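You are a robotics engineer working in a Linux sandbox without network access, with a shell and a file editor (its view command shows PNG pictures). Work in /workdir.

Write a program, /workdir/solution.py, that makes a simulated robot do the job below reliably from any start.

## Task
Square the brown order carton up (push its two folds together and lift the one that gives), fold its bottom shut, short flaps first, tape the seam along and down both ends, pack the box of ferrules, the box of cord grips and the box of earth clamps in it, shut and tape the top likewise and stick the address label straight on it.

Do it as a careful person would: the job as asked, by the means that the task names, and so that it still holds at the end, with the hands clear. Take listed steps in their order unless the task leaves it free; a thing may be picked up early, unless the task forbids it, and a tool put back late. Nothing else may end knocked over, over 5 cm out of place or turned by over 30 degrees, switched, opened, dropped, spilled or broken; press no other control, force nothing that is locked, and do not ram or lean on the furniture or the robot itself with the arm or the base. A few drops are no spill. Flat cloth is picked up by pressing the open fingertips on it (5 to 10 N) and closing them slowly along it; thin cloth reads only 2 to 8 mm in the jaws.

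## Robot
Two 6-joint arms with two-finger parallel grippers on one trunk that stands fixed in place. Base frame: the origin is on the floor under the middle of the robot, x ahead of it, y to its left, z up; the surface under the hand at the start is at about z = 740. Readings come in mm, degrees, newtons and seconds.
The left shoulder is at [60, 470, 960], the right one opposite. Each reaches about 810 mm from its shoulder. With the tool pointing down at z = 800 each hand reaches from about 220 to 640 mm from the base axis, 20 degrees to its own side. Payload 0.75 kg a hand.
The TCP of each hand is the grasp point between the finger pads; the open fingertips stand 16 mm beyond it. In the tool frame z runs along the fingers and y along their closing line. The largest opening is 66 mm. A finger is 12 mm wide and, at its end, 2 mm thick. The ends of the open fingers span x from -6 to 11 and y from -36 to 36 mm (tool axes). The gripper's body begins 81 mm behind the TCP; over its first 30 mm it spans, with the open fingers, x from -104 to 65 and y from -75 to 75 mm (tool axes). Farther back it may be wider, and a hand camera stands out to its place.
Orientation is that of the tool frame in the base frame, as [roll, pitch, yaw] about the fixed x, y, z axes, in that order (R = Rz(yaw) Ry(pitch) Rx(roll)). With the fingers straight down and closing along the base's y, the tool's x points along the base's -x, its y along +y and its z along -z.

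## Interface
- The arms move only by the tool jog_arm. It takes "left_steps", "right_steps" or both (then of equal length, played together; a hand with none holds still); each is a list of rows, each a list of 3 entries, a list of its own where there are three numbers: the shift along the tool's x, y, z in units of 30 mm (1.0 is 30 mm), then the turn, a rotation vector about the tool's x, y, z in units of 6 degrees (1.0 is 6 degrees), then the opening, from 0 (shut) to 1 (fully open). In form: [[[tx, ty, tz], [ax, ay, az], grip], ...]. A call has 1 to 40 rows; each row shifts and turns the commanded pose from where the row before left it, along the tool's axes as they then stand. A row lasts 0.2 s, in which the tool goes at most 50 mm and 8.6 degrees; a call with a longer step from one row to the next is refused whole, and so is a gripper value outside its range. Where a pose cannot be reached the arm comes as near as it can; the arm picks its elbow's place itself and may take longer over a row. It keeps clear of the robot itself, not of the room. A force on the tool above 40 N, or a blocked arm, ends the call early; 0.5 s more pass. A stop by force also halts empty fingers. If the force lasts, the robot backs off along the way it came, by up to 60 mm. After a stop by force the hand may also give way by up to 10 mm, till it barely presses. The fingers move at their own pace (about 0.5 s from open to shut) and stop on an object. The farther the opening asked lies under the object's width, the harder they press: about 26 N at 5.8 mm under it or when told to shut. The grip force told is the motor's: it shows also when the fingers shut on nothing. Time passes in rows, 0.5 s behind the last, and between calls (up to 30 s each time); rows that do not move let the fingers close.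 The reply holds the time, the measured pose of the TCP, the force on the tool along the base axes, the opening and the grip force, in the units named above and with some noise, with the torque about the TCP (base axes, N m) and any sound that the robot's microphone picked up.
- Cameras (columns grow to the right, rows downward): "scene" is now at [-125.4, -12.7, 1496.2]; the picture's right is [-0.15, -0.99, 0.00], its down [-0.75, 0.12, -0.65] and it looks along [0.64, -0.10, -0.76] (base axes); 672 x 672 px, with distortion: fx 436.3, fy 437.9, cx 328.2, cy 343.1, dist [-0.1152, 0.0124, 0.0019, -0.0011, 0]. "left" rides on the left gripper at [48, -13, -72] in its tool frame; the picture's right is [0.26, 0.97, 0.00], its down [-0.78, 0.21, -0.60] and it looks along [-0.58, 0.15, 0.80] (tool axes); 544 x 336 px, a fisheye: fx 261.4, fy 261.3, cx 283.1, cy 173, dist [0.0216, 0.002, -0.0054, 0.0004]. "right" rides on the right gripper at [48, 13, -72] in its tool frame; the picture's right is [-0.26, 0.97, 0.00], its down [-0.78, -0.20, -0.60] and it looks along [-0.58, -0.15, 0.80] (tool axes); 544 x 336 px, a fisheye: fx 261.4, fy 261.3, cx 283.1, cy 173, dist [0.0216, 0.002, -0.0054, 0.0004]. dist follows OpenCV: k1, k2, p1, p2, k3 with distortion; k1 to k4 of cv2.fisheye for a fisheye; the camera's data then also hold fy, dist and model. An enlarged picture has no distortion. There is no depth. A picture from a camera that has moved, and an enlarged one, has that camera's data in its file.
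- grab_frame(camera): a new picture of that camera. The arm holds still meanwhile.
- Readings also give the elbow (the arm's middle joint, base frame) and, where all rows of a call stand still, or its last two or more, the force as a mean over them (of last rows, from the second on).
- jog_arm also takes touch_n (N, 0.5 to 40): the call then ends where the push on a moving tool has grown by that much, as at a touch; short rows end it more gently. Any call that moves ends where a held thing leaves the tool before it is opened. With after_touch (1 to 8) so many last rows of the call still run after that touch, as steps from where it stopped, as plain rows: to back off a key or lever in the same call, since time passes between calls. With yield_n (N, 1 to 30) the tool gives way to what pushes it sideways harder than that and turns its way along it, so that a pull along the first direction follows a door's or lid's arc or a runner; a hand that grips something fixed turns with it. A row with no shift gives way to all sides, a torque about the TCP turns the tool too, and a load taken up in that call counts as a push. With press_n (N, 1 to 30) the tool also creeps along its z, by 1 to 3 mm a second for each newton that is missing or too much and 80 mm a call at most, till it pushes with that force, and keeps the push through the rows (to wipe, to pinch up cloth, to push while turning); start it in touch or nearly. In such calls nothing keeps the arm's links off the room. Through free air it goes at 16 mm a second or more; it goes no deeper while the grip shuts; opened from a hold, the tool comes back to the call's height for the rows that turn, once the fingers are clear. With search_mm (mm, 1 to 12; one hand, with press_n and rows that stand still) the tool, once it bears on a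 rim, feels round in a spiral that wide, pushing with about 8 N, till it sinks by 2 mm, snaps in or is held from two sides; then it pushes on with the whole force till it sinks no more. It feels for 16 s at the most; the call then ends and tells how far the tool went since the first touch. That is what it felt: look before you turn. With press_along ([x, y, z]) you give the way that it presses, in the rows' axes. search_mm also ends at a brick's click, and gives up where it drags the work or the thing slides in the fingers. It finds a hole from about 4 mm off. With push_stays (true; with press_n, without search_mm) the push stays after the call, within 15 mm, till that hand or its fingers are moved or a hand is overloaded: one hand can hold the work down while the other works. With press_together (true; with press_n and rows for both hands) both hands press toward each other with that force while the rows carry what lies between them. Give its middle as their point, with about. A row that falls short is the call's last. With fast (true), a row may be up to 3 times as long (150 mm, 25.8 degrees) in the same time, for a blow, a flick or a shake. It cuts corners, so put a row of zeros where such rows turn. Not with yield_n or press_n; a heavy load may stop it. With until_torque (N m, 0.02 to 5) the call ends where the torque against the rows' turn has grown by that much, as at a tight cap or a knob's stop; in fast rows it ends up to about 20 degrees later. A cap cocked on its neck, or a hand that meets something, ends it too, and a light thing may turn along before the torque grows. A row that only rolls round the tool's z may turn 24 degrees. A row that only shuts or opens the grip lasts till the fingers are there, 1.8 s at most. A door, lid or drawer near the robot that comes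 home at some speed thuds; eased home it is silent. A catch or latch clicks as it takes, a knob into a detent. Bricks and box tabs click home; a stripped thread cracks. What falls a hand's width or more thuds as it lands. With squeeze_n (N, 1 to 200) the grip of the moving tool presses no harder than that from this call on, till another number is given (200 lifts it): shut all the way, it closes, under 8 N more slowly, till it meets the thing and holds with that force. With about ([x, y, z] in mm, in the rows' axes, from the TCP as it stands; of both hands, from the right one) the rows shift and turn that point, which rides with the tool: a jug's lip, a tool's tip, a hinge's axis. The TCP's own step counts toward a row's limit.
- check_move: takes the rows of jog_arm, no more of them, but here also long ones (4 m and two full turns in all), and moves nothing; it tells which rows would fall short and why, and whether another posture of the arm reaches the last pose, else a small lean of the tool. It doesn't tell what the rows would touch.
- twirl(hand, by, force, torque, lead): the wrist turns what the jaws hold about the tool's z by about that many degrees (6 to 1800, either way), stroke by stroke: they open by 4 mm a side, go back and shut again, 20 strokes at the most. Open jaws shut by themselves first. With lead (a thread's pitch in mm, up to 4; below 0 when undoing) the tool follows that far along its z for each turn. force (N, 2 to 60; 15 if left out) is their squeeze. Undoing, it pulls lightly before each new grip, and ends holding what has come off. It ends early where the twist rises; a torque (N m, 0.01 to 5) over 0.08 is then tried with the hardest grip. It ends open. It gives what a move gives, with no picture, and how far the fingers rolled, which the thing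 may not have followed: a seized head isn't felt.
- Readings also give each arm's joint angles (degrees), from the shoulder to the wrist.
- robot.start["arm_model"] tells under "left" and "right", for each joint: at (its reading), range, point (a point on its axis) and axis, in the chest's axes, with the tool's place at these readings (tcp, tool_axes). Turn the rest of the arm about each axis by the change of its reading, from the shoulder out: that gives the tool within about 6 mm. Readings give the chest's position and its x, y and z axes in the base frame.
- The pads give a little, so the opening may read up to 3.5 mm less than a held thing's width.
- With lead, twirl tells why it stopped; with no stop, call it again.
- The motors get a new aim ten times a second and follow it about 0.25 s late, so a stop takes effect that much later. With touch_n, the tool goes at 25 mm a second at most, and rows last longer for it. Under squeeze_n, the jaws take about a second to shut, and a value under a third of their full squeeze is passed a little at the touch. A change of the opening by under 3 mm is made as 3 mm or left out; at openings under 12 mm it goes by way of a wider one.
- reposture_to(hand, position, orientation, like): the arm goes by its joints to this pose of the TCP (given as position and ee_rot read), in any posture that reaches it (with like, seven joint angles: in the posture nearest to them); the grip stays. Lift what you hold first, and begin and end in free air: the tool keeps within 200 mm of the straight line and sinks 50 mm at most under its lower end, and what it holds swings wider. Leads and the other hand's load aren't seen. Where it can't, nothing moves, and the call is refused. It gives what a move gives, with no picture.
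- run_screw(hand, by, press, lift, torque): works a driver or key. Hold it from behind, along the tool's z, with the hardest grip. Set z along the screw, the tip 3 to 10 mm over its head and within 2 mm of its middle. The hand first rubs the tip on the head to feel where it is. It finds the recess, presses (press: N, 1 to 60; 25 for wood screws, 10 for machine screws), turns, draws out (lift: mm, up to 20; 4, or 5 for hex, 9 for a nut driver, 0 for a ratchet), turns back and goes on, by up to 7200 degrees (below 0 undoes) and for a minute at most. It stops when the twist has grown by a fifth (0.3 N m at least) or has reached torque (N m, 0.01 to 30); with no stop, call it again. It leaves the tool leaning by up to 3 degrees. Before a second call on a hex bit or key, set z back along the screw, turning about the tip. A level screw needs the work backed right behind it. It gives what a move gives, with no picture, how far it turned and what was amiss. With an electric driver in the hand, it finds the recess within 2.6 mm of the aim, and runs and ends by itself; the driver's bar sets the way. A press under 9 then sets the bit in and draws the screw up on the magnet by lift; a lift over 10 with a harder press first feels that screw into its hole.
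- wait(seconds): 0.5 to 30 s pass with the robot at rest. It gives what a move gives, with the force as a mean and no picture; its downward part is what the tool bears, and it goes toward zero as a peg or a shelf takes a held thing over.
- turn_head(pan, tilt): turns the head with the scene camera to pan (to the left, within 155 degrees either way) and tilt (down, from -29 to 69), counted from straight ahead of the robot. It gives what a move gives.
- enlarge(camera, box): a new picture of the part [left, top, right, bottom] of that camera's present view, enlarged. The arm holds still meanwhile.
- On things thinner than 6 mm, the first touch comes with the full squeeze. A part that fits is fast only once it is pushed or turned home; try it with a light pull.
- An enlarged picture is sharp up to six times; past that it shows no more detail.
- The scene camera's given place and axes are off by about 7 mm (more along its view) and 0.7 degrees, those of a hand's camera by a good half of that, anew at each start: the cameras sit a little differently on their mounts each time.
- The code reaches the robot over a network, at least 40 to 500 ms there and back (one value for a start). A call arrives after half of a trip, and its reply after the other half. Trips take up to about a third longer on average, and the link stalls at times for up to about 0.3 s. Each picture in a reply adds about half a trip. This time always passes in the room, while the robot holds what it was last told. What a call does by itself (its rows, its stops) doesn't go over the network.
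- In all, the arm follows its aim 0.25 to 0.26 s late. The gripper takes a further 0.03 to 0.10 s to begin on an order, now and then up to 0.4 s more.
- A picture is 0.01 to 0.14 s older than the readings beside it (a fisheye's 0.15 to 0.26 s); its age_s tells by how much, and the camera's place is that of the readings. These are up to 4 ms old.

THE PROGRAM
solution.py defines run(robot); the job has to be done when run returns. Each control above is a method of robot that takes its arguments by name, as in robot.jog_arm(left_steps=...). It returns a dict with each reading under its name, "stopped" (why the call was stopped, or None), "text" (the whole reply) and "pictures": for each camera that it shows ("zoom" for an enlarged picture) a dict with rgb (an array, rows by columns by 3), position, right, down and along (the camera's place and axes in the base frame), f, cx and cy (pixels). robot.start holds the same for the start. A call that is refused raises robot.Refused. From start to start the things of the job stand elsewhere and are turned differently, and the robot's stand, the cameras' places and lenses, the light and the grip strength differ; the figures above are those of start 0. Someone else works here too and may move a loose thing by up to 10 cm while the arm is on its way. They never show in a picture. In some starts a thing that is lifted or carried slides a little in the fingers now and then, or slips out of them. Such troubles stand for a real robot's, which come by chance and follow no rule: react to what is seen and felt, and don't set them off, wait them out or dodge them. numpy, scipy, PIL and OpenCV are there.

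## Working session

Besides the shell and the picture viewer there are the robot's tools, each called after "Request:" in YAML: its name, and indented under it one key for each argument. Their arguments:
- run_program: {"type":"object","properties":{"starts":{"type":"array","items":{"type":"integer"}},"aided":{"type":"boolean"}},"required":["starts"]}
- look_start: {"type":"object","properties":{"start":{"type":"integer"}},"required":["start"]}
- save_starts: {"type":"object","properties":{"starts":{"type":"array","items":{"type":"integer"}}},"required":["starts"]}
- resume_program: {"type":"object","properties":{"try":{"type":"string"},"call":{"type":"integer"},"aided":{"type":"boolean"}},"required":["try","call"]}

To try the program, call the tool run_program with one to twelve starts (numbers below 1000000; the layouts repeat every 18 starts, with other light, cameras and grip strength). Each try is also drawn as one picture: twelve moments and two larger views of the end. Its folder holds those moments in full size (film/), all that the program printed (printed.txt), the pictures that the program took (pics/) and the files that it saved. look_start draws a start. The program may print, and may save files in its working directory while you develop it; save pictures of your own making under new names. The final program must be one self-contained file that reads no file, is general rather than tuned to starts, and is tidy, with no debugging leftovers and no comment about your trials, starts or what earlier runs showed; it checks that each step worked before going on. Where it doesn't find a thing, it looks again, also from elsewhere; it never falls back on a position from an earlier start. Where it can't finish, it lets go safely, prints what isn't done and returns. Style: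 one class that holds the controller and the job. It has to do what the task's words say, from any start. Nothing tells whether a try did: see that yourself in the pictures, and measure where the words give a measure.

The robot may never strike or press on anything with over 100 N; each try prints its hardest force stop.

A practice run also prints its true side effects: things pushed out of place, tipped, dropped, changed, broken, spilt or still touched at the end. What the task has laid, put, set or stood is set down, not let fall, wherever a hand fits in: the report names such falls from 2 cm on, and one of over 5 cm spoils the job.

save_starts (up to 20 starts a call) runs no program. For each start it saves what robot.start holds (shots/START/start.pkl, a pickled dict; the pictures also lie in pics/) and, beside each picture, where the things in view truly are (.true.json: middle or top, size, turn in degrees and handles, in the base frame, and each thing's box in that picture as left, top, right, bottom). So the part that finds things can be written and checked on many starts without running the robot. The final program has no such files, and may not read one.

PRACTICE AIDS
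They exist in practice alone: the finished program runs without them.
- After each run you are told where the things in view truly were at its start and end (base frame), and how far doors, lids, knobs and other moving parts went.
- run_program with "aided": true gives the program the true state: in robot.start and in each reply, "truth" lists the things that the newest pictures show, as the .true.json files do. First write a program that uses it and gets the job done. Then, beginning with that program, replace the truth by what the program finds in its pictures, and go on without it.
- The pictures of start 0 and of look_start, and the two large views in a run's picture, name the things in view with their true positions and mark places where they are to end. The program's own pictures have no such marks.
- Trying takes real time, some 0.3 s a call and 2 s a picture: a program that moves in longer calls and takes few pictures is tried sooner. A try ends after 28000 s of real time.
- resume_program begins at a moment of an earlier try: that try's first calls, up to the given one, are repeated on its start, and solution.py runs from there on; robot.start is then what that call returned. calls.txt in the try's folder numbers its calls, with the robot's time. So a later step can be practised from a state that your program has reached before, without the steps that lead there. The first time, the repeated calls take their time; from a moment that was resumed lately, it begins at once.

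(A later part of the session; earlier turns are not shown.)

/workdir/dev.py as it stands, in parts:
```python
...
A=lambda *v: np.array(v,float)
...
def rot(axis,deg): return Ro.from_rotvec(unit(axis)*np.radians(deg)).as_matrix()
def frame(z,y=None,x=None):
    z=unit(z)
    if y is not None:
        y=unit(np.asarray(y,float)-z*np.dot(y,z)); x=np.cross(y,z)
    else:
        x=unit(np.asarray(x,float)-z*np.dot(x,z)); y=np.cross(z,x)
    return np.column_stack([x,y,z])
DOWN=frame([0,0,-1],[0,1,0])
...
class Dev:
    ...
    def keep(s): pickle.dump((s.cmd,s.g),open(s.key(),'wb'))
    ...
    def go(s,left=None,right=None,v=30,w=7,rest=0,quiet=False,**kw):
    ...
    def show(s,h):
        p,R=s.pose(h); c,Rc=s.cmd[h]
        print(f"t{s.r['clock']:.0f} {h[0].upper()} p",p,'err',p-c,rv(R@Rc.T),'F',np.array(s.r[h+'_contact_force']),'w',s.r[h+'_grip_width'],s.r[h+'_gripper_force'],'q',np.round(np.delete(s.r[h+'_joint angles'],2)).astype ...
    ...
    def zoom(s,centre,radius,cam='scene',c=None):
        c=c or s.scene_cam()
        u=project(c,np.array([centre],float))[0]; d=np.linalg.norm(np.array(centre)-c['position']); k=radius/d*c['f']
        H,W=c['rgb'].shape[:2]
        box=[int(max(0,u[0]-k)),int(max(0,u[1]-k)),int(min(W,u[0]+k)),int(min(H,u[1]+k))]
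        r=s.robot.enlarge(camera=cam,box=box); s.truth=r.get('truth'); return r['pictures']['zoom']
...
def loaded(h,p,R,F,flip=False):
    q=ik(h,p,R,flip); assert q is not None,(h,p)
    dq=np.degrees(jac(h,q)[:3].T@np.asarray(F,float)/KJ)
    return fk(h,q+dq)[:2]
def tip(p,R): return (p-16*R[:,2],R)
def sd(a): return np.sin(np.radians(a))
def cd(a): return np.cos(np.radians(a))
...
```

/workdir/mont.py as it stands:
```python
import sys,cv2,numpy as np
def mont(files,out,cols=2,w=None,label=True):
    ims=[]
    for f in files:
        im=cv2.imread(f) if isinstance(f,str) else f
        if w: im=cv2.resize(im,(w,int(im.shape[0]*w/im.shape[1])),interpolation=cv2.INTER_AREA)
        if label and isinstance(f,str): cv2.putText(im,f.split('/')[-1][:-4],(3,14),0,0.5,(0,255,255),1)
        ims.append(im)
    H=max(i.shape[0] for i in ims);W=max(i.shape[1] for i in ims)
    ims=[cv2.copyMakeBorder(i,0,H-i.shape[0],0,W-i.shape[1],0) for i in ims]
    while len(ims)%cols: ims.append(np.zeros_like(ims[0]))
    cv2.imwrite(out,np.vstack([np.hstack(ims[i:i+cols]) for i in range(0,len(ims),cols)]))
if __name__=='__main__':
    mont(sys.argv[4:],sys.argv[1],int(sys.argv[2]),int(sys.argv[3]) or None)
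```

Request:
resume_program:
  try: "067_start3"
  call: 258
  aided: true

```text
start 3: the program ran to its end; ended at 516 s after 24 calls; force stops 1, the hardest at 40 N; side effects: oc carton is still touched; oc carton back is still touched; picture: runs/069_start3/film.png
truly, at the start (base frame, mm): brown order carton middle [385.0, -100.0, 742.0], turned -75.0 degrees; box of ferrules middle [299.0, 115.0, 765.0], turned -87.0 degrees; brown order carton inside top [337.0, -113.0, 813.0], turned -75.0 degrees; box of cord grips middle [391.0, 115.0, 766.0], turned -94.0 degrees; box of earth clamps middle [483.0, 115.0, 764.0], turned -88.0 degrees; address label middle [470.0, 266.0, 815.0], turned -87.0 degrees; order tray middle [391.0, 115.0, 745.0], turned -90.0 degrees; brown order carton left bottom flap middle [293.0, -93.0, 748.0], turned to 0.0 degrees (shut 90.0, open 0.0); brown order carton front bottom flap middle [297.0, -124.0, 742.0], turned to 0.0 degrees (shut 90.0, open 0.0); brown order carton left wall middle [377.0, -71.0, 748.0], turned to 2.0 degrees (shut 90.0, open 0.0); label feeder middle [503.0, 268.0, 777.0], turned -87.0 degrees; brown order carton left top flap middle [462.0, -48.0, 748.0], turned to 0.0 degrees (shut 90.0, open 0.0); brown order carton back bottom flap middle [333.0, -259.0, 751.0], turned to 0.0 degrees (shut 90.0, open 0.0); brown order carton front top flap middle [473.0, -76.0, 742.0], turned to 0.0 degrees (shut 90.0, open 0.0); brown order carton back wall middle [421.0, -235.0, 751.0], turned to 178.0 degrees (shut 90.0, open 0.0); brown order carton back top flap middle [510.0, -211.0, 751.0], turned to 0.0 degrees (shut 90.0, open 0.0)
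truly, at the end (base frame, mm): brown order carton middle [442.0, -83.0, 863.0], turned 169.0 degrees; box of ferrules middle [299.0, 115.0, 765.0], turned -87.0 degrees; brown order carton inside top [430.0, -141.0, 928.0], turned 169.0 degrees; box of cord grips middle [391.0, 115.0, 766.0], turned -94.0 degrees; box of earth clamps middle [483.0, 115.0, 764.0], turned -88.0 degrees; address label middle [470.0, 266.0, 815.0], turned -87.0 degrees; brown order carton back wall middle [411.0, -220.0, 895.0], turned to 91.2 degrees (shut 90.0, open 0.0); brown order carton front bottom flap middle [437.0, -105.0, 925.0], turned to 90.2 degrees (shut 90.0, open 0.0); brown order carton back bottom flap middle [421.0, -174.0, 942.0], turned to 88.7 degrees (shut 90.0, open 0.0); brown order carton left bottom flap middle [494.0, -153.0, 930.0], turned to 89.9 degrees (shut 90.0, open 0.0); brown order carton right bottom flap middle [364.0, -128.0, 930.0], turned to 89.9 degrees (shut 90.0, open 0.0); brown order carton back top flap middle [407.0, -240.0, 806.0], turned to -0.2 degrees (shut 90.0, open 0.0); brown order carton front top flap middle [437.0, -104.0, 774.0], turned to 1.7 degrees (shut 90.0, open 0.0); brown order carton right wall middle [327.0, -132.0, 879.0], turned to 88.8 degrees (shut 90.0, open 0.0); brown order carton left wall middle [526.0, -172.0, 879.0], turned to 88.8 degrees (shut 90.0, open 0.0); brown order carton right top flap middle [323.0, -151.0, 794.0], turned to -0.0 degrees (shut 90.0, open 0.0)
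truly, parts that move: brown order carton left bottom flap turns from 90 (shut) to 0 (open) degrees: 0 at the start, 0 to 90.1 on the way, 89.9 at the end; brown order carton front bottom flap turns from 90 (shut) to 0 (open) degrees: 0 at the start, 0 to 90.4 on the way, 90.2 at the end; brown order carton left wall turns from 90 (shut) to 0 (open) degrees: 2 at the start, 2 to 88.9 on the way, 88.8 at the end; brown order carton left top flap turns from 90 (shut) to 0 (open) degrees: 0 at the start, 0 to 0 on the way, 0 at the end; brown order carton back bottom flap turns from 90 (shut) to 0 (open) degrees: 0 at the start, 0 to 88.8 on the way, 88.7 at the end; brown order carton front top flap turns from 90 (shut) to 0 (open) degrees: 0 at the start, 0 to 2.6 on the way, 1.7 at the end; brown order carton back wall turns from 90 (shut) to 0 (open) degrees: 178 at the start, 91.1 to 178 on the way, 91.2 at the end; brown order carton back top flap turns from 90 (shut) to 0 (open) degrees: 0 at the start, -0.2 to 0 on the way, -0.2 at the end
'tilt': 0, 'foot_top_z': [740.0, 798.0], 'handles': [[438.0, -449.0, 769.0]]}
t491 R p [ 395.9 -348.2 1016.4] err [ 5.9  1.8 16.4] [ 2.  -2.7  0.2] F [-5.4 -2.7 -2.8] w 0.0 17.4 q [ 19  -2 101   1  78  19]
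t498 L p [480.1 -11.9 938.4] err [-4.6  0.6  0.9] [-0.   0.8 -0.3] F [-8.   6.   1.5] w 0.0 15.5 q [  36   42   69   70   52 -118]
t498 R p [ 427.9 -292.   962.2] err [ 9.4  7.6 24.7] [ 2.  -2.7  0.7] F [1.1 0.2 2.6] w 0.0 17.5 q [   3    4  130   88   54 -152]
t500 L p [472.2 -55.5 858. ] err [-2.4  0.8  0.5] [ 0.3  0.6 -0.3] F [-6.7  7.1  3.6] w 0.0 15.8 q [  40   54   62   75   46 -123]
t500 R p [ 439.6 -248.   880.8] err [11.   7.8 23.3] [ 1.9 -2.1  0.2] F [-4.8 -2.2  3.8] w 0.0 17.4 q [  11   19  130  107   50 -171]
t504 L p [489.2 -66.  846.3] err [ 22.4  24.4 -11.2] [1.4 0.7 2.2] F [-11.5  17.9  -1.1] w 0.0 15.5 q [  40   59   55   71   45 -117]
t504 R p [ 462.2 -235.6  883.3] err [ 25.8 -13.9  25.8] [ 1.8 -2.5 -3. ] F [ -5.3 -11.5   6.4] w 0.0 16.8 q [  13   21  126  111   47 -170]
   C theta 88.9 ([409.0, -71.0, 858.0], 177.0, 68) {'left B': 90.0, 'front B': 90.3, 'back B': 88.8, 'right B': 90.2}
t507 L p [472.2 -66.9 835.3] err [ 17.1  20.8 -42.2] [2.7 2.7 1.9] F [ 20.7 -10.7 -15. ] w 0.0 16.0 q [  41   58   59   72   44 -117]
t507 R p [ 446.3 -224.5  895. ] err [21.5 -5.5 17.5] [ 1.5 -1.8 -1.8] F [ 5.7 -4.2 -4.5] w 0.0 17.0 q [  15   17  128  110   45 -167]
   C theta 88.9 ([399.0, -63.0, 850.0], 175.0, 60) {'front B': 90.3, 'back B': 88.7, 'right B': 90.2}
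   ! stops so far: 1, the hardest at 40 N | stopped in row 4 (left hand): the force on the tool passed its limit at 40 N (the readings are from after the stop); the commanded pose is now the measured one
t509 L p [458.2 -65.  819.3] err [0. 0. 0.] [0. 0. 0.] F [-1.8  2.9 -1.8] w 0.0 0.1 q [  42   57   62   72   43 -117]
t509 R p [ 436.6 -221.1  903.7] err [0. 0. 0.] [0. 0. 0.] F [-5.2 -0.6  1.9] w 0.0 17.2 q [  16   15  129  109   45 -166]
   C theta 88.9 ([392.0, -64.0, 837.0], 174.0, 51) {'front T': 2.6, 'front B': 90.3, 'back B': 88.7, 'right B': 90.0}
   ! stops so far: 1, the hardest at 40 N
t516 L p [454.4 -54.3 919.9] err [ 34.4  25.3 -17.6] [1.4 0.  3.3] F [13.  -0.2 -5.5] w 0.0 0.0 q [  42   43   70   71   42 -116]
t516 R p [ 405.6 -228.3  934.9] err [ 15.9 -17.4  -2.6] [-0.  -0.2 -3.4] F [ 3.8 -8.8 -1.1] w 0.0 17.7 q [  18    4  135  105   40 -157]
   C theta 88.9 ([441.0, -83.0, 863.0], 169.0, 77) {'front B': 90.2, 'back B': 88.7, 'left B': 89.9, 'right B': 89.9, 'front T': 1.7}
```

```bash
cd /workdir; head -40 runs/069_start3/printed.txt | cut -c1-260; ls runs/069_start3/pics/*zoom.png; python3 mont.py v/m.png 4 400 $(ls runs/069_start3/pics/*zoom.png | tail -8)
```

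```text
state restored (0.9000000000000199, '456.8_-78_78.pkl')
   roller [-166.3   -8.5  -62.4] e 22 yaw -2 roll 0 C [ 395.8 -143.2] 167.0 dq [-0.2  2.1  0.6 -0.8 -0.8  2.1]
[-43.8 -16.2   0.5] [-1.5  8.7  5.8]
t462 L p [ 350.    44.6 1030.9] err [ 1.7 -2.2 -4.6] [0.3 0.6 0.1] F [ 7.  -6.3 -1.3] w 0.0 15.5 q [ 38  13 102  78  53  76]
   ! heard: snap
t465 R p [  72.1  -71.5 1111.6] err [ -2.8  -0.  -15.4] [-0.6 -0.4 -0.4] F [ 0.3  1.4 -8.5] w 22.2 22.1 q [116 -10 124  90 -67  36]
[-12.9 -21.4 108.   70.5  81.6  41.6] [115.8  -9.5 123.9  89.5 -67.2  36.2]
   ! right hand out of reach, approached as far as the arm can: row 15 (row 15: the arm can't take that pose from this posture; short by 14.0 mm and 1.0 degrees)
t469 R p [ 305.3  -71.7 1157.6] err [0. 0. 0.] [0. 0. 0.] F [-1.1  2.5 -3.9] w 22.2 22.5 q [ 59 -15 118  66  -1  54]
t475 R p [ 474.8 -477.6  932.2] err [ 6.7  7.9 12.7] [ 2.  -1.3  0.9] F [-3.3  0.7 -2.1] w 21.9 22.1 q [ -5   0 122  16  30 -27]
  TCP in gun [-41.3 -17.6   2.6] rot [ 2.1 12.8  4. ] roller [ 656.1 -483.1  891.8] elev 69 [0.2, -0.05, 0.98] [([412.0, -73.0, 866.0], 167.0)]
t479 R p [ 486.3 -477.   827.9] err [15.7  9.8 16.3] [ 1.7 -1.9  0.3] F [ 0.9  0.5 -0.2] w 21.9 21.4 q [  -2   16  134  167   15 -174]
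  TCP in gun [-48.7 -14.1  -2.7] rot [ 0.3 -2.7 -0.8] roller [ 677.2 -505.5  844.7] elev -67 [-0.08, -0.04, 1.0] [([412.0, -73.0, 866.0], 167.0)]
t482 R p [ 483.  -474.4  784.8] err [12.4 12.4 13.2] [ 2.7 -1.   0.8] F [-4.8 -0.1 -1.1] w 21.9 22.2 q [  -3   24  134  168   22 -176]
  TCP in gun [-49.  -14.1  -2.8] rot [-0.5 -2.2 -0.8] roller [ 674.7 -501.3  797.3] elev -57 [-0.06, -0.04, 1.0] [([412.0, -73.0, 866.0], 167.0)]
t488 R p [ 449. -480.  929.] err [8.3 8.3 7.4] [ 2.1 -1.2  0.3] F [ 1.   1.8 -5.2] w 66.0 0.0 q [ -4  -7 137  30   8 -37]
{'name': 'green tape gun', 'centre': [533.0, -449.0, 769.0], 'size': [307.0, 125.0, 58.0], 'yaw': -11.0, 'tilt': 0, 'foot_top_z': [740.0, 798.0], 'handles': [[438.0, -449.0, 769.0]]}
t491 R p [ 395.9 -348.2 1016.4] err [ 5.9  1.8 16.4] [ 2.  -2.7  0.2] F [-5.4 -2.7 -2.8] w 0.0 17.4 q [ 19  -2 101   1  78  19]
t498 L p [480.1 -11.9 938.4] err [-4.6  0.6  0.9] [-0.   0.8 -0.3] F [-8.   6.   1.5] w 0.0 15.5 q [  36   42   69   70   52 -118]
t498 R p [ 427.9 -292.   962.2] err [ 9.4  7.6 24.7] [ 2.  -2.7  0.7] F [1.1 0.2 2.6] w 0.0 17.5 q [   3    4  130   88   54 -152]
t500 L p [472.2 -55.5 858. ] err [-2.4  0.8  0.5] [ 0.3  0.6 -0.3] F [-6.7  7.1  3.6] w 0.0 15.8 q [  40   54   62   75   46 -123]
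t500 R p [ 439.6 -248.   880.8] err [11.   7.8 23.3] [ 1.9 -2.1  0.2] F [-4.8 -2.2  3.8] w 0.0 17.4 q [  11   19  130  107   50 -171]
t504 L p [489.2 -66.  846.3] err [ 22.4  24.4 -11.2] [1.4 0.7 2.2] F [-11.5  17.9  -1.1] w 0.0 15.5 q [  40   59   55   71   45 -117]
t504 R p [ 462.2 -235.6  883.3] err [ 25.8 -13.9  25.8] [ 1.8 -2.5 -3. ] F [ -5.3 -11.5   6.4] w 0.0 16.8 q [  13   21  126  111   47 -170]
   C theta 88.9 ([409.0, -71.0, 858.0], 177.0, 68) {'left B': 90.0, 'front B': 90.3, 'back B': 88.8, 'right B': 90.2}
t507 L p [472.2 -66.9 835.3] err [ 17.1  20.8 -42.2] [2.7 2.7 1.9] F [ 20.7 -10.7 -15. ] w 0.0 16.0 q [  41   58   59   72   44 -117]
t507 R p [ 446.3 -224.5  895. ] err [21.5 -5.5 17.5] [ 1.5 -1.8 -1.8] F [ 5.7 -4.2 -4.5] w 0.0 17.0 q [  15   17  128  110   45 -167]
   C theta 88.9 ([399.0, -63.0, 850.0], 175.0, 60) {'front B': 90.3, 'back B': 88.7, 'right B': 90.2}
   ! stops so far: 1, the hardest at 40 N | stopped in row 4 (left hand): the force on the tool passed its limit at 40 N (the readings are from after the stop); the commanded pose is now the measured one
t509 L p [458.2 -65.  819.3] err [0. 0. 0.] [0. 0. 0.] F [-1.8  2.9 -1.8] w 0.0 0.1 q [  42   57   62   72   43 -117]
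t509 R p [ 436.6 -221.1  903.7] err [0. 0. 0.] [0. 0. 0.] F [-5.2 -0.6  1.9] w 0.0 17.2 q [  16   15  129  109   45 -166]
   C theta 88.9 ([392.0, -64.0, 837.0], 174.0, 51) {'front T': 2.6, 'front B': 90.3, 'back B': 88.7, 'right B': 90.0}
   ! stops so far: 1, the hardest at 40 N
t516 L p [454.4 -54.3 919.9] err [ 34.4  25.3 -17.6] [1.4 0.  3.3] F [13.  -0.2 -5.5] w 0.0 0.0 q [  42   43   70   71   42 -116]
t516 R p [ 405.6 -228.3  934.9] err [ 15.9 -17.4  -2.6] [-0.  -0.2 -3.4] F [ 3.8 -8.8 -1.1] w 0.0 17.7 q [  18    4  135  105   40 -157]
   C theta 88.9 ([441.0, -83.0, 863.0], 169.0, 77) {'front B': 90.2, 'back B': 88.7, 'left B': 89.9, 'right B': 89.9, 'front T': 1.7}
runs/069_start3/pics/324_zoom.png
runs/069_start3/pics/326_zoom.png
runs/069_start3/pics/331_zoom.png
runs/069_start3/pics/333_zoom.png
runs/069_start3/pics/336_zoom.png
runs/069_start3/pics/338_zoom.png
runs/069_start3/pics/343_zoom.png
runs/069_start3/pics/345_zoom.png
runs/069_start3/pics/348_zoom.png
runs/069_start3/pics/350_zoom.png
```

View /workdir/v/m.png

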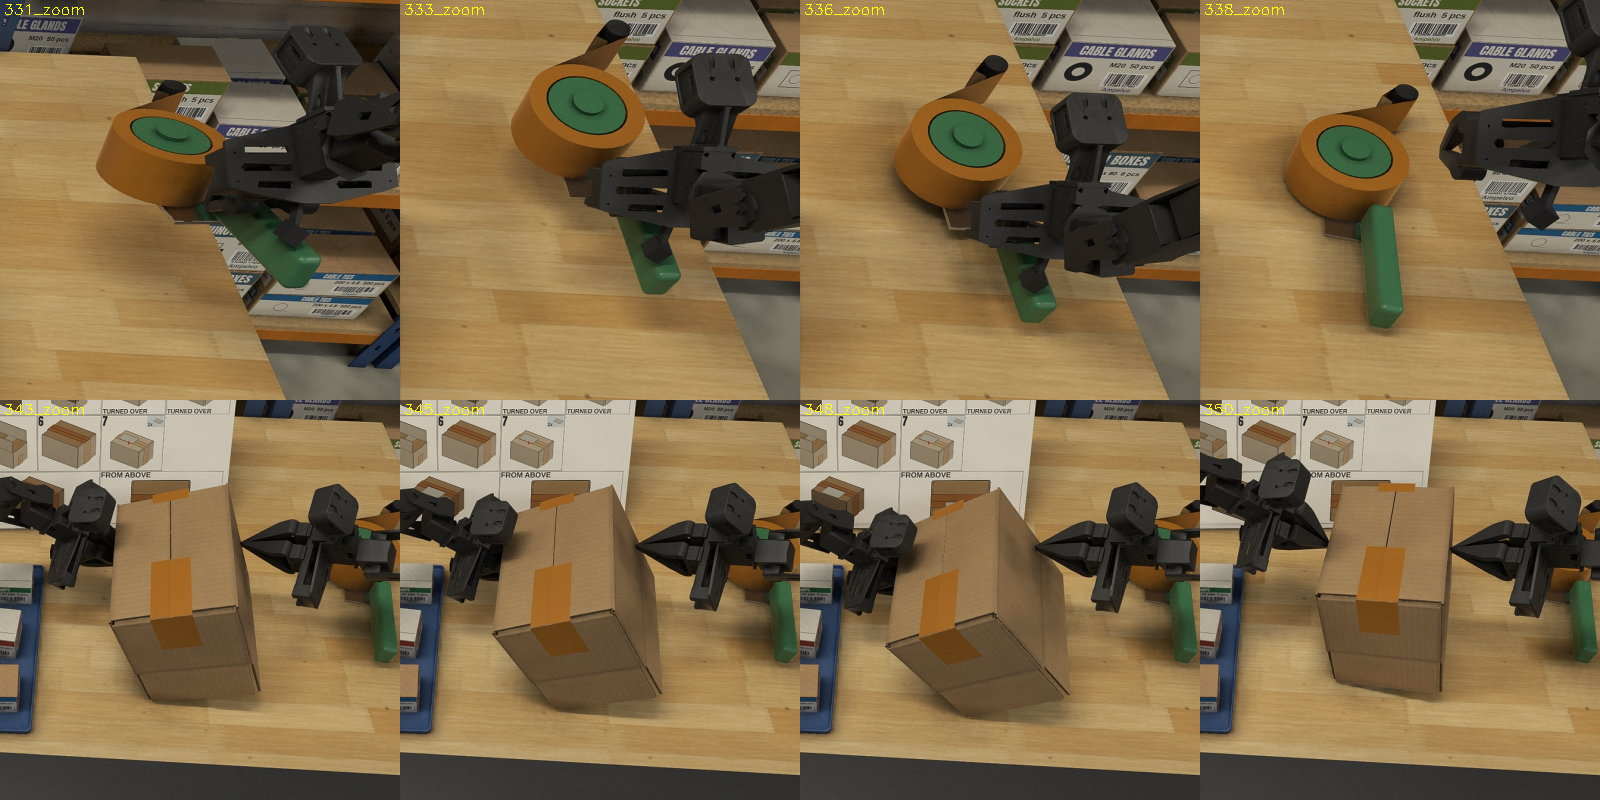

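```bash
cd /workdir
cat >> dev.py <<'E'
def _sync(s,h,p=None,R=None):
    if p is None: p,R=s.cmd[h]
    s.r=s.robot.reposture_to(hand=h,position=list(map(float,p)),orientation=Ro.from_matrix(R).as_euler('xyz',degrees=True).tolist())
    s.cmd[h]=(np.array(p,float),R); s.show(h); s.keep()
Dev.sync=_sync
E
grep -n "" runs/069_start3/calls.txt | tail -26 | head -14
cat > solution.py <<'E'
import sys; sys.path.insert(0,'/workdir')
from dev import *
def run(robot):
    d=Dev(robot); d.sync('right',A(390,-350,1000),DOWN)
    C,a,b=d.stand(865)
    def at(s,P,gap,ph):
        R=rot(b,ph)@frame(-s*b*cd(30)-Z*sd(30),x=Z); p,R=tip(P+s*(76+gap)*b,R); return p,R,1
    def both(P,gap,ph): return dict(left=at(1,P,gap,ph),right=at(-1,P,gap,ph))
    def way(L): return {h:[both(*x)[h] for x in L] for h in ('left','right')}
    def look(): d.zoom(A(380,-150,860),250); d.carton()
    d.goq(**both(C+80*Z,60,-60),rest=1)
    d.go(**both(C,15,-60),v=15,rest=2)
    d.go(**both(C,-12,-60),v=4,rest=3); look()
    def P(ph): return A(C[0],C[1],740+125*cd(ph)+103.5*sd(ph)+15*sd(2*ph)+8)
    for k in (0,30,60):
        d.go(**way([(P(ph),-12,ph-60) for ph in range(k,k+31,5)]),v=6,w=3,rest=3); look()
    d.go(**both(P(90)-8*Z,-12,30),v=4,rest=2,quiet=True)
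    d.go(**both(P(90)-8*Z,30,30),v=6,rest=2,quiet=True); look()
E
```

```text
257:257 456.8 s jog_arm
258:258 457.1 s enlarge
259:259 457.6 s grab_frame
260:260 458.1 s enlarge
261:261 461.8 s jog_arm
262:262 464.9 s jog_arm
263:263 468.7 s jog_arm
264:264 475.1 s jog_arm
265:265 475.5 s enlarge
266:266 478.8 s jog_arm
267:267 479.1 s enlarge
268:268 481.9 s jog_arm
269:269 482.1 s enlarge
270:270 487.7 s jog_arm
```

Request:
resume_program:
  try: "069_start3"
  call: 272
  aided: true

```text
start 3: the program ran to its end; ended at 523 s after 16 calls; force stops 0; side effects: none; picture: runs/070_start3/film.png
truly, at the start (base frame, mm): brown order carton middle [385.0, -100.0, 742.0], turned -75.0 degrees; box of ferrules middle [299.0, 115.0, 765.0], turned -87.0 degrees; brown order carton inside top [337.0, -113.0, 813.0], turned -75.0 degrees; box of cord grips middle [391.0, 115.0, 766.0], turned -94.0 degrees; box of earth clamps middle [483.0, 115.0, 764.0], turned -88.0 degrees; address label middle [470.0, 266.0, 815.0], turned -87.0 degrees; order tray middle [391.0, 115.0, 745.0], turned -90.0 degrees; brown order carton left bottom flap middle [293.0, -93.0, 748.0], turned to 0.0 degrees (shut 90.0, open 0.0); brown order carton front bottom flap middle [297.0, -124.0, 742.0], turned to 0.0 degrees (shut 90.0, open 0.0); brown order carton left wall middle [377.0, -71.0, 748.0], turned to 2.0 degrees (shut 90.0, open 0.0); label feeder middle [503.0, 268.0, 777.0], turned -87.0 degrees; brown order carton left top flap middle [462.0, -48.0, 748.0], turned to 0.0 degrees (shut 90.0, open 0.0); brown order carton back bottom flap middle [333.0, -259.0, 751.0], turned to 0.0 degrees (shut 90.0, open 0.0); brown order carton front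 top flap middle [473.0, -76.0, 742.0], turned to 0.0 degrees (shut 90.0, open 0.0); brown order carton back wall middle [421.0, -235.0, 751.0], turned to 178.0 degrees (shut 90.0, open 0.0); brown order carton back top flap middle [510.0, -211.0, 751.0], turned to 0.0 degrees (shut 90.0, open 0.0)
truly, at the end (base frame, mm): brown order carton middle [423.0, -77.0, 866.0], turned 168.0 degrees; box of ferrules middle [299.0, 115.0, 765.0], turned -87.0 degrees; brown order carton inside top [409.0, -148.0, 916.0], turned 168.0 degrees; box of cord grips middle [391.0, 115.0, 766.0], turned -94.0 degrees; box of earth clamps middle [483.0, 115.0, 764.0], turned -88.0 degrees; address label middle [470.0, 266.0, 815.0], turned -87.0 degrees; brown order carton back wall middle [391.0, -217.0, 866.0], turned to 91.2 degrees (shut 90.0, open 0.0); brown order carton front top flap middle [423.0, -78.0, 775.0], turned to 0.3 degrees (shut 90.0, open 0.0); brown order carton back top flap middle [391.0, -218.0, 775.0], turned to -0.8 degrees (shut 90.0, open 0.0); brown order carton back bottom flap middle [399.0, -183.0, 923.0], turned to 88.6 degrees (shut 90.0, open 0.0); brown order carton front bottom flap middle [416.0, -112.0, 922.0], turned to 90.2 degrees (shut 90.0, open 0.0); brown order carton right bottom flap middle [342.0, -134.0, 918.0], turned to 89.9 degrees (shut 90.0, open 0.0); brown order carton right top flap middle [308.0, -126.0, 779.0], turned to -0.0 degrees (shut 90.0, open 0.0); brown order carton right wall middle [308.0, -127.0, 866.0], turned to 88.8 degrees (shut 90.0, open 0.0); brown order carton left bottom flap middle [472.0, -160.0, 918.0], turned to 89.9 degrees (shut 90.0, open 0.0); brown order carton left wall middle [507.0, -169.0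, 866.0], turned to 88.8 degrees (shut 90.0, open 0.0)
truly, parts that move: brown order carton left bottom flap turns from 90 (shut) to 0 (open) degrees: 0 at the start, 0 to 90.1 on the way, 89.9 at the end; brown order carton front bottom flap turns from 90 (shut) to 0 (open) degrees: 0 at the start, 0 to 90.4 on the way, 90.2 at the end; brown order carton left wall turns from 90 (shut) to 0 (open) degrees: 2 at the start, 2 to 88.9 on the way, 88.8 at the end; brown order carton left top flap turns from 90 (shut) to 0 (open) degrees: 0 at the start, 0 to 0 on the way, 0 at the end; brown order carton back bottom flap turns from 90 (shut) to 0 (open) degrees: 0 at the start, 0 to 88.8 on the way, 88.6 at the end; brown order carton front top flap turns from 90 (shut) to 0 (open) degrees: 0 at the start, 0 to 2.5 on the way, 0.3 at the end; brown order carton back wall turns from 90 (shut) to 0 (open) degrees: 178 at the start, 91.1 to 178 on the way, 91.2 at the end; brown order carton back top flap turns from 90 (shut) to 0 (open) degrees: 0 at the start, -2.5 to 0 on the way, -0.8 at the end
state restored (0.3000000000000256, '491.2_47_396.pkl')
t492 R p [ 389.7 -351.   999.5] err [-0.3 -1.  -0.5] [0.1 0.2 0.1] F [1.1 0.  2.2] w 0.0 17.3 q [ 20   0 102   0  78  20]
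t492 r err [-0.3 -1.  -0.5] F [1.1 0.  2.2] w 0.0   C theta 88.9 ([412.0, -73.0, 866.0], 167.0, 90) {'front B': 90.3, 'back B': 88.8, 'right B': 90.3, 'left B': 90.1, 'front T': 1.9}
t498 L p [421.5   4.6 954.1] err [-1.3  0.2  5.1] [-0.3  0.3 -0.1] F [-1.1  1.9  2.9] w 65.7 0.0 q [ 41  28 103 120  41 -20]
t498 R p [ 353.9 -287.   944.7] err [-1.4  0.6 -4.3] [-0.1  0.8  0.4] F [ 4.   1.  -1.7] w 65.4 0.1 q [ 11  -4 157 131  56 -42]
t501 L p [411.  -37.9 870.1] err [-1.6  1.5  1.1] [0.2 0.5 0.2] F [-5.4  5.1  3.8] w 65.7 0.1 q [ 46  41  97 133  42 -33]
t501 R p [ 362.3 -245.4  865.2] err [-3.2 -1.6 -3.8] [-0.3  1.   0. ] F [-1.6 -1.4  4.9] w 65.4 0.1 q [ 23  22 153 151  70 -60]
t504 L p [433.6 -42.5 868.2] err [27.  23.2 -0.8] [0.3 1.2 3.7] F [-3.3 15.9  4. ] w 65.7 0.0 q [ 46  43  93 135  39 -32]
t504 R p [ 374.4 -230.3  865.4] err [  2.9 -12.8  -3.6] [-0.3  0.8 -1.8] F [ -7.1 -13.    7.4] w 65.1 0.0 q [ 27  22 150 157  68 -60]
   C theta 88.9 ([428.0, -75.0, 872.0], 164.0, 92) {'back B': 88.8, 'front T': 1.2, 'front B': 90.3, 'back T': -2.5, 'left B': 90.0, 'right B': 90.2}
t508 L p [430.8 -44.6 906. ] err [ 21.4  21.8 -21.9] [1.9 1.  3. ] F [ 2.1  7.6 -4.8] w 65.7 0.0 q [44 39 83 86 35 40]
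t508 R p [ 371.7 -226.7  913.4] err [ -2.7  -8.6 -14.5] [-1.4  1.6 -0.8] F [-2.  -6.5 -5.3] w 65.4 0.0 q [ 22   3 143 120  40   0]
   C theta 88.9 ([426.0, -74.0, 866.0], 162.0, 85) {'back B': 88.7, 'front B': 90.3, 'right B': 90.0, 'left B': 90.0}
t513 L p [437.3 -45.8 917.8] err [24.  21.5 -3.3] [ 0.7 -1.2  2. ] F [-6.8 16.5 -0.8] w 65.4 0.1 q [40 46 66 66 54 84]
t513 R p [ 377.7 -229.3  914. ] err [ -0.6 -10.3  -7.1] [-1.2  0.2 -0.9] F [-8.  -9.6  1.5] w 65.4 0.0 q [ 15   7 134  90  48  47]
   C theta 88.9 ([425.0, -74.0, 866.0], 166.0, 86) {'back B': 88.7, 'front B': 90.2, 'right B': 89.9, 'left B': 89.9}
t518 L p [441.2 -46.1 852.6] err [24.  22.1 -5.8] [ 0.6 -1.3  1.5] F [-2.6 13.2  0.3] w 65.4 0.0 q [ 38  66  42  66  73 112]
t518 R p [ 383.5 -231.1  853.6] err [  1.3 -11.2  -4.8] [-0.7  0.4 -1.4] F [-7.2 -9.7  3.9] w 65.4 0.1 q [ 10  26 124  83  63  67]
   C theta 88.8 ([425.0, -69.0, 865.0], 170.0, 82) {'front B': 90.2, 'back B': 88.6, 'right B': 89.9, 'left B': 89.9}
   C theta 88.8 ([423.0, -77.0, 866.0], 168.0, 90) {'back B': 88.6, 'front B': 90.2, 'right B': 89.9, 'left B': 89.9}
```

```bash
cd /workdir; python3 mont.py v/m.png 3 520 $(ls runs/070_start3/pics/*zoom.png | tail -6)
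```

```text
(no output)
```

View /workdir/v/m.png

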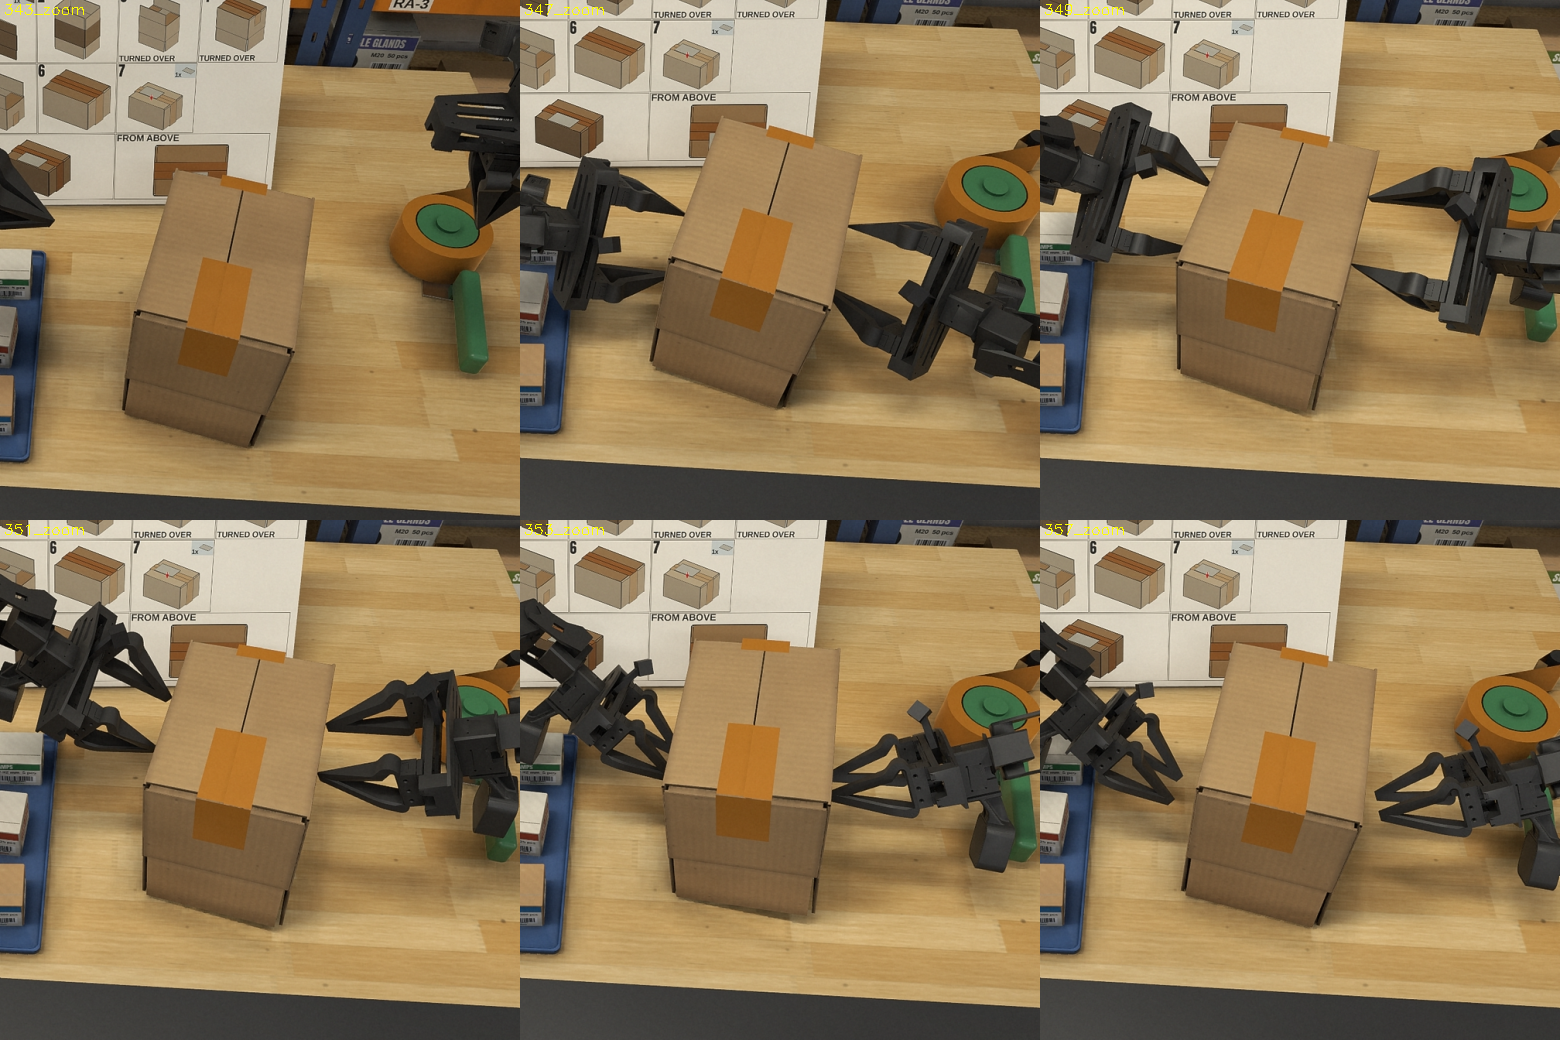

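```bash
cd /workdir; cat > solution.py <<'E'
import sys; sys.path.insert(0,'/workdir')
from dev import *
def run(robot):
    d=Dev(robot); d.sync('right',A(390,-350,1000),DOWN)
    C,a,b=d.stand(740)
    def at(h,P,gap,F):
        s=1 if h=='left' else -1
        R=frame(-s*b*cd(33)-Z*sd(33),x=-Z); p,R=tip(P+s*(76+gap)*b,R); return loaded(h,p,R,-s*b*F)+(0,)
    def both(P,gap=-4,F=4): return {h:at(h,P,gap,F) for h in ('left','right')}
    def look():
        d.zoom(A(380,-150,860),250); d.carton()
    P=C-65*a+110*Z
    d.goq(**both(P+80*Z,60,0),rest=1,quiet=True)
    d.go(**both(P,15,0),v=15,rest=2,quiet=True)
    d.go(**both(P),v=4,rest=3); look()
    d.go(**both(P+50*Z+25*a),v=6,rest=2); look()
    d.go(**both(P+110*Z+65*a),v=6,rest=4); look()
    d.go(**both(P+55*Z+75*a),v=6,rest=2); look()
    d.go(**both(P+55*Z+75*a,25,0),v=6,rest=2,quiet=True); look()
    P=C+(10-52)*a+88*Z
    d.go(**both(P,25,0),v=15,rest=2,quiet=True)
    d.go(**both(P),v=4,rest=3); look()
    d.go(**both(P+50*Z+25*a),v=6,rest=2); look()
    d.go(**both(P+90*Z+50*a),v=6,rest=4); look()
    d.go(**both(P+38*Z+57*a),v=6,rest=2); look()
    d.go(**both(P+38*Z+57*a,30,0),v=6,rest=2,quiet=True); look()
E
```

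```text
(no output)
```

Request:
resume_program:
  try: "069_start3"
  call: 272
  aided: true

```text
start 3: the program ran to its end; ended at 542 s after 26 calls; force stops 0; side effects: none; picture: runs/071_start3/film.png
truly, at the start (base frame, mm): brown order carton middle [385.0, -100.0, 742.0], turned -75.0 degrees; box of ferrules middle [299.0, 115.0, 765.0], turned -87.0 degrees; brown order carton inside top [337.0, -113.0, 813.0], turned -75.0 degrees; box of cord grips middle [391.0, 115.0, 766.0], turned -94.0 degrees; box of earth clamps middle [483.0, 115.0, 764.0], turned -88.0 degrees; address label middle [470.0, 266.0, 815.0], turned -87.0 degrees; order tray middle [391.0, 115.0, 745.0], turned -90.0 degrees; brown order carton left bottom flap middle [293.0, -93.0, 748.0], turned to 0.0 degrees (shut 90.0, open 0.0); brown order carton front bottom flap middle [297.0, -124.0, 742.0], turned to 0.0 degrees (shut 90.0, open 0.0); brown order carton left wall middle [377.0, -71.0, 748.0], turned to 2.0 degrees (shut 90.0, open 0.0); label feeder middle [503.0, 268.0, 777.0], turned -87.0 degrees; brown order carton left top flap middle [462.0, -48.0, 748.0], turned to 0.0 degrees (shut 90.0, open 0.0); brown order carton back bottom flap middle [333.0, -259.0, 751.0], turned to 0.0 degrees (shut 90.0, open 0.0); brown order carton front top flap middle [473.0, -76.0, 742.0], turned to 0.0 degrees (shut 90.0, open 0.0); brown order carton back wall middle [421.0, -235.0, 751.0], turned to 178.0 degrees (shut 90.0, open 0.0); brown order carton back top flap middle [510.0, -211.0, 751.0], turned to 0.0 degrees (shut 90.0, open 0.0)
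truly, at the end (base frame, mm): brown order carton middle [419.0, -78.0, 866.0], turned 172.0 degrees; box of ferrules middle [299.0, 115.0, 765.0], turned -87.0 degrees; brown order carton inside top [409.0, -149.0, 916.0], turned 172.0 degrees; box of cord grips middle [391.0, 115.0, 766.0], turned -94.0 degrees; box of earth clamps middle [483.0, 115.0, 764.0], turned -88.0 degrees; address label middle [470.0, 266.0, 815.0], turned -87.0 degrees; brown order carton back wall middle [397.0, -220.0, 866.0], turned to 91.2 degrees (shut 90.0, open 0.0); brown order carton front top flap middle [419.0, -78.0, 775.0], turned to 0.2 degrees (shut 90.0, open 0.0); brown order carton back bottom flap middle [402.0, -185.0, 923.0], turned to 88.6 degrees (shut 90.0, open 0.0); brown order carton back top flap middle [397.0, -221.0, 775.0], turned to -1.2 degrees (shut 90.0, open 0.0); brown order carton front bottom flap middle [414.0, -114.0, 922.0], turned to 90.1 degrees (shut 90.0, open 0.0); brown order carton right bottom flap middle [342.0, -141.0, 918.0], turned to 89.9 degrees (shut 90.0, open 0.0); brown order carton left bottom flap middle [474.0, -157.0, 918.0], turned to 89.8 degrees (shut 90.0, open 0.0); brown order carton right wall middle [307.0, -136.0, 866.0], turned to 88.8 degrees (shut 90.0, open 0.0); brown order carton left wall middle [509.0, -163.0, 866.0], turned to 88.8 degrees (shut 90.0, open 0.0); brown order carton left top flap middle [509.0, -163.0, 779.0], turned to 0.0 degrees (shut 90.0, open 0.0)
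truly, parts that move: brown order carton left bottom flap turns from 90 (shut) to 0 (open) degrees: 0 at the start, 0 to 90.1 on the way, 89.8 at the end; brown order carton front bottom flap turns from 90 (shut) to 0 (open) degrees: 0 at the start, 0 to 90.3 on the way, 90.1 at the end; brown order carton left wall turns from 90 (shut) to 0 (open) degrees: 2 at the start, 2 to 88.9 on the way, 88.8 at the end; brown order carton left top flap turns from 90 (shut) to 0 (open) degrees: 0 at the start, 0 to 0 on the way, 0 at the end; brown order carton back bottom flap turns from 90 (shut) to 0 (open) degrees: 0 at the start, 0 to 88.8 on the way, 88.6 at the end; brown order carton front top flap turns from 90 (shut) to 0 (open) degrees: 0 at the start, 0 to 1.9 on the way, 0.2 at the end; brown order carton back wall turns from 90 (shut) to 0 (open) degrees: 178 at the start, 91.1 to 178 on the way, 91.2 at the end; brown order carton back top flap turns from 90 (shut) to 0 (open) degrees: 0 at the start, -1.2 to 0 on the way, -1.2 at the end
t513 R p [ 370.5 -222.4  959.2] err [ -4.2  -1.2 -11.9] [-0.8  1.8  0.1] F [-0.1  0.5 -5.1] w 0.0 17.4 q [  17    0  130   76   49 -114]
   C theta 88.9 ([415.0, -82.0, 866.0], 170.0, 90) {'back B': 88.7, 'front B': 90.3, 'right B': 90.1, 'left B': 89.9}
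t517 L p [409.6 -78.5 954.7] err [-2.  -6.2 38.6] [-3.6 -1.   0.4] F [-4.6  4.8 18.5] w 0.0 15.4 q [ 44  45  61  65  55 -91]
t517 R p [ 388.9 -218.9  934.4] err [ 4.2  4.1 18.1] [ 2.  -1.4 -0.8] F [-4.4 -0.7 22. ] w 0.0 17.0 q [  16    6  130   87   49 -128]
   C theta 88.9 ([415.0, -82.0, 866.0], 170.0, 90) {'back B': 88.7, 'front B': 90.3, 'right B': 90.1, 'left B': 89.9}
   C theta 88.9 ([416.0, -81.0, 866.0], 170.0, 90) {'back B': 88.7, 'front B': 90.3, 'right B': 90.0, 'left B': 89.9, 'front T': 1.4, 'back T': -1.2}
t527 L p [375.1 -47.  837.2] err [11.9 12.1 -2.7] [0.6 0.4 1.4] F [-6.6 13.6  1.4] w 0.0 15.5 q [  45   46   80   76   47 -111]
t527 R p [ 335.7 -222.9  835.1] err [ -0.  -10.9  -4.5] [-1.   0.6 -1.5] F [-5.2 -8.4  4.8] w 0.0 17.1 q [  20   18  142  109   47 -157]
   C theta 88.9 ([420.0, -66.0, 866.0], 174.0, 86) {'back T': -1.2, 'back B': 88.7, 'front B': 90.2, 'right B': 90.0, 'left B': 89.9}
t531 L p [398.6 -50.5 868.6] err [ 12.2  14.8 -20.8] [1.7 1.2 1.8] F [ 0.3  6.9 -6.2] w 0.0 16.5 q [  44   46   72   68   51 -100]
t531 R p [ 355.4 -225.4  878.3] err [ -3.7  -8.  -11.2] [-0.9  1.4 -1.1] F [-1.2 -6.7 -4.2] w 0.0 17.4 q [  18   11  138   95   46 -140]
   C theta 88.9 ([420.0, -71.0, 865.0], 171.0, 82) {'back B': 88.7, 'front B': 90.2, 'back T': -1.2, 'right B': 89.9, 'left B': 89.9}
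t534 L p [428.8 -55.  923.4] err [19.1 16.7 -5.7] [0.9 0.2 2. ] F [-6.2 13.   0. ] w 0.0 15.3 q [ 42  46  62  61  56 -89]
t534 R p [ 381.1 -232.8  914.8] err [ -1.6 -10.2 -14.4] [-1.   1.7 -1.4] F [-2.  -7.4 -4.1] w 0.0 17.0 q [  15    7  132   84   48 -126]
   C theta 88.8 ([419.0, -78.0, 866.0], 168.0, 86) {'front B': 90.2, 'back B': 88.6, 'left B': 89.9, 'right B': 89.9, 'back T': -1.2}
t538 L p [434.5 -56.6 871.9] err [18.1 17.1 -5.5] [1.2 0.3 1.7] F [-6.4 14.5  1.7] w 0.0 15.8 q [ 42  52  61  64  54 -95]
t538 R p [ 389.3 -233.3  873.3] err [-0.5 -9.5 -4. ] [-0.9  0.7 -1.3] F [-4.2 -7.4  4.1] w 0.0 17.4 q [  14   15  132   91   48 -138]
   C theta 88.8 ([420.0, -74.0, 866.0], 168.0, 84) {'front B': 90.2, 'back B': 88.6, 'back T': -1.2, 'left B': 89.8, 'right B': 89.9}
   C theta 88.8 ([419.0, -78.0, 866.0], 172.0, 90) {'back B': 88.6, 'back T': -1.2, 'front B': 90.1, 'right B': 89.9, 'left B': 89.8}
```

```bash
cd /workdir; python3 mont.py v/m.png 4 400 $(ls runs/071_start3/pics/*zoom.png | tail -11)
```

```text
(no output)
```

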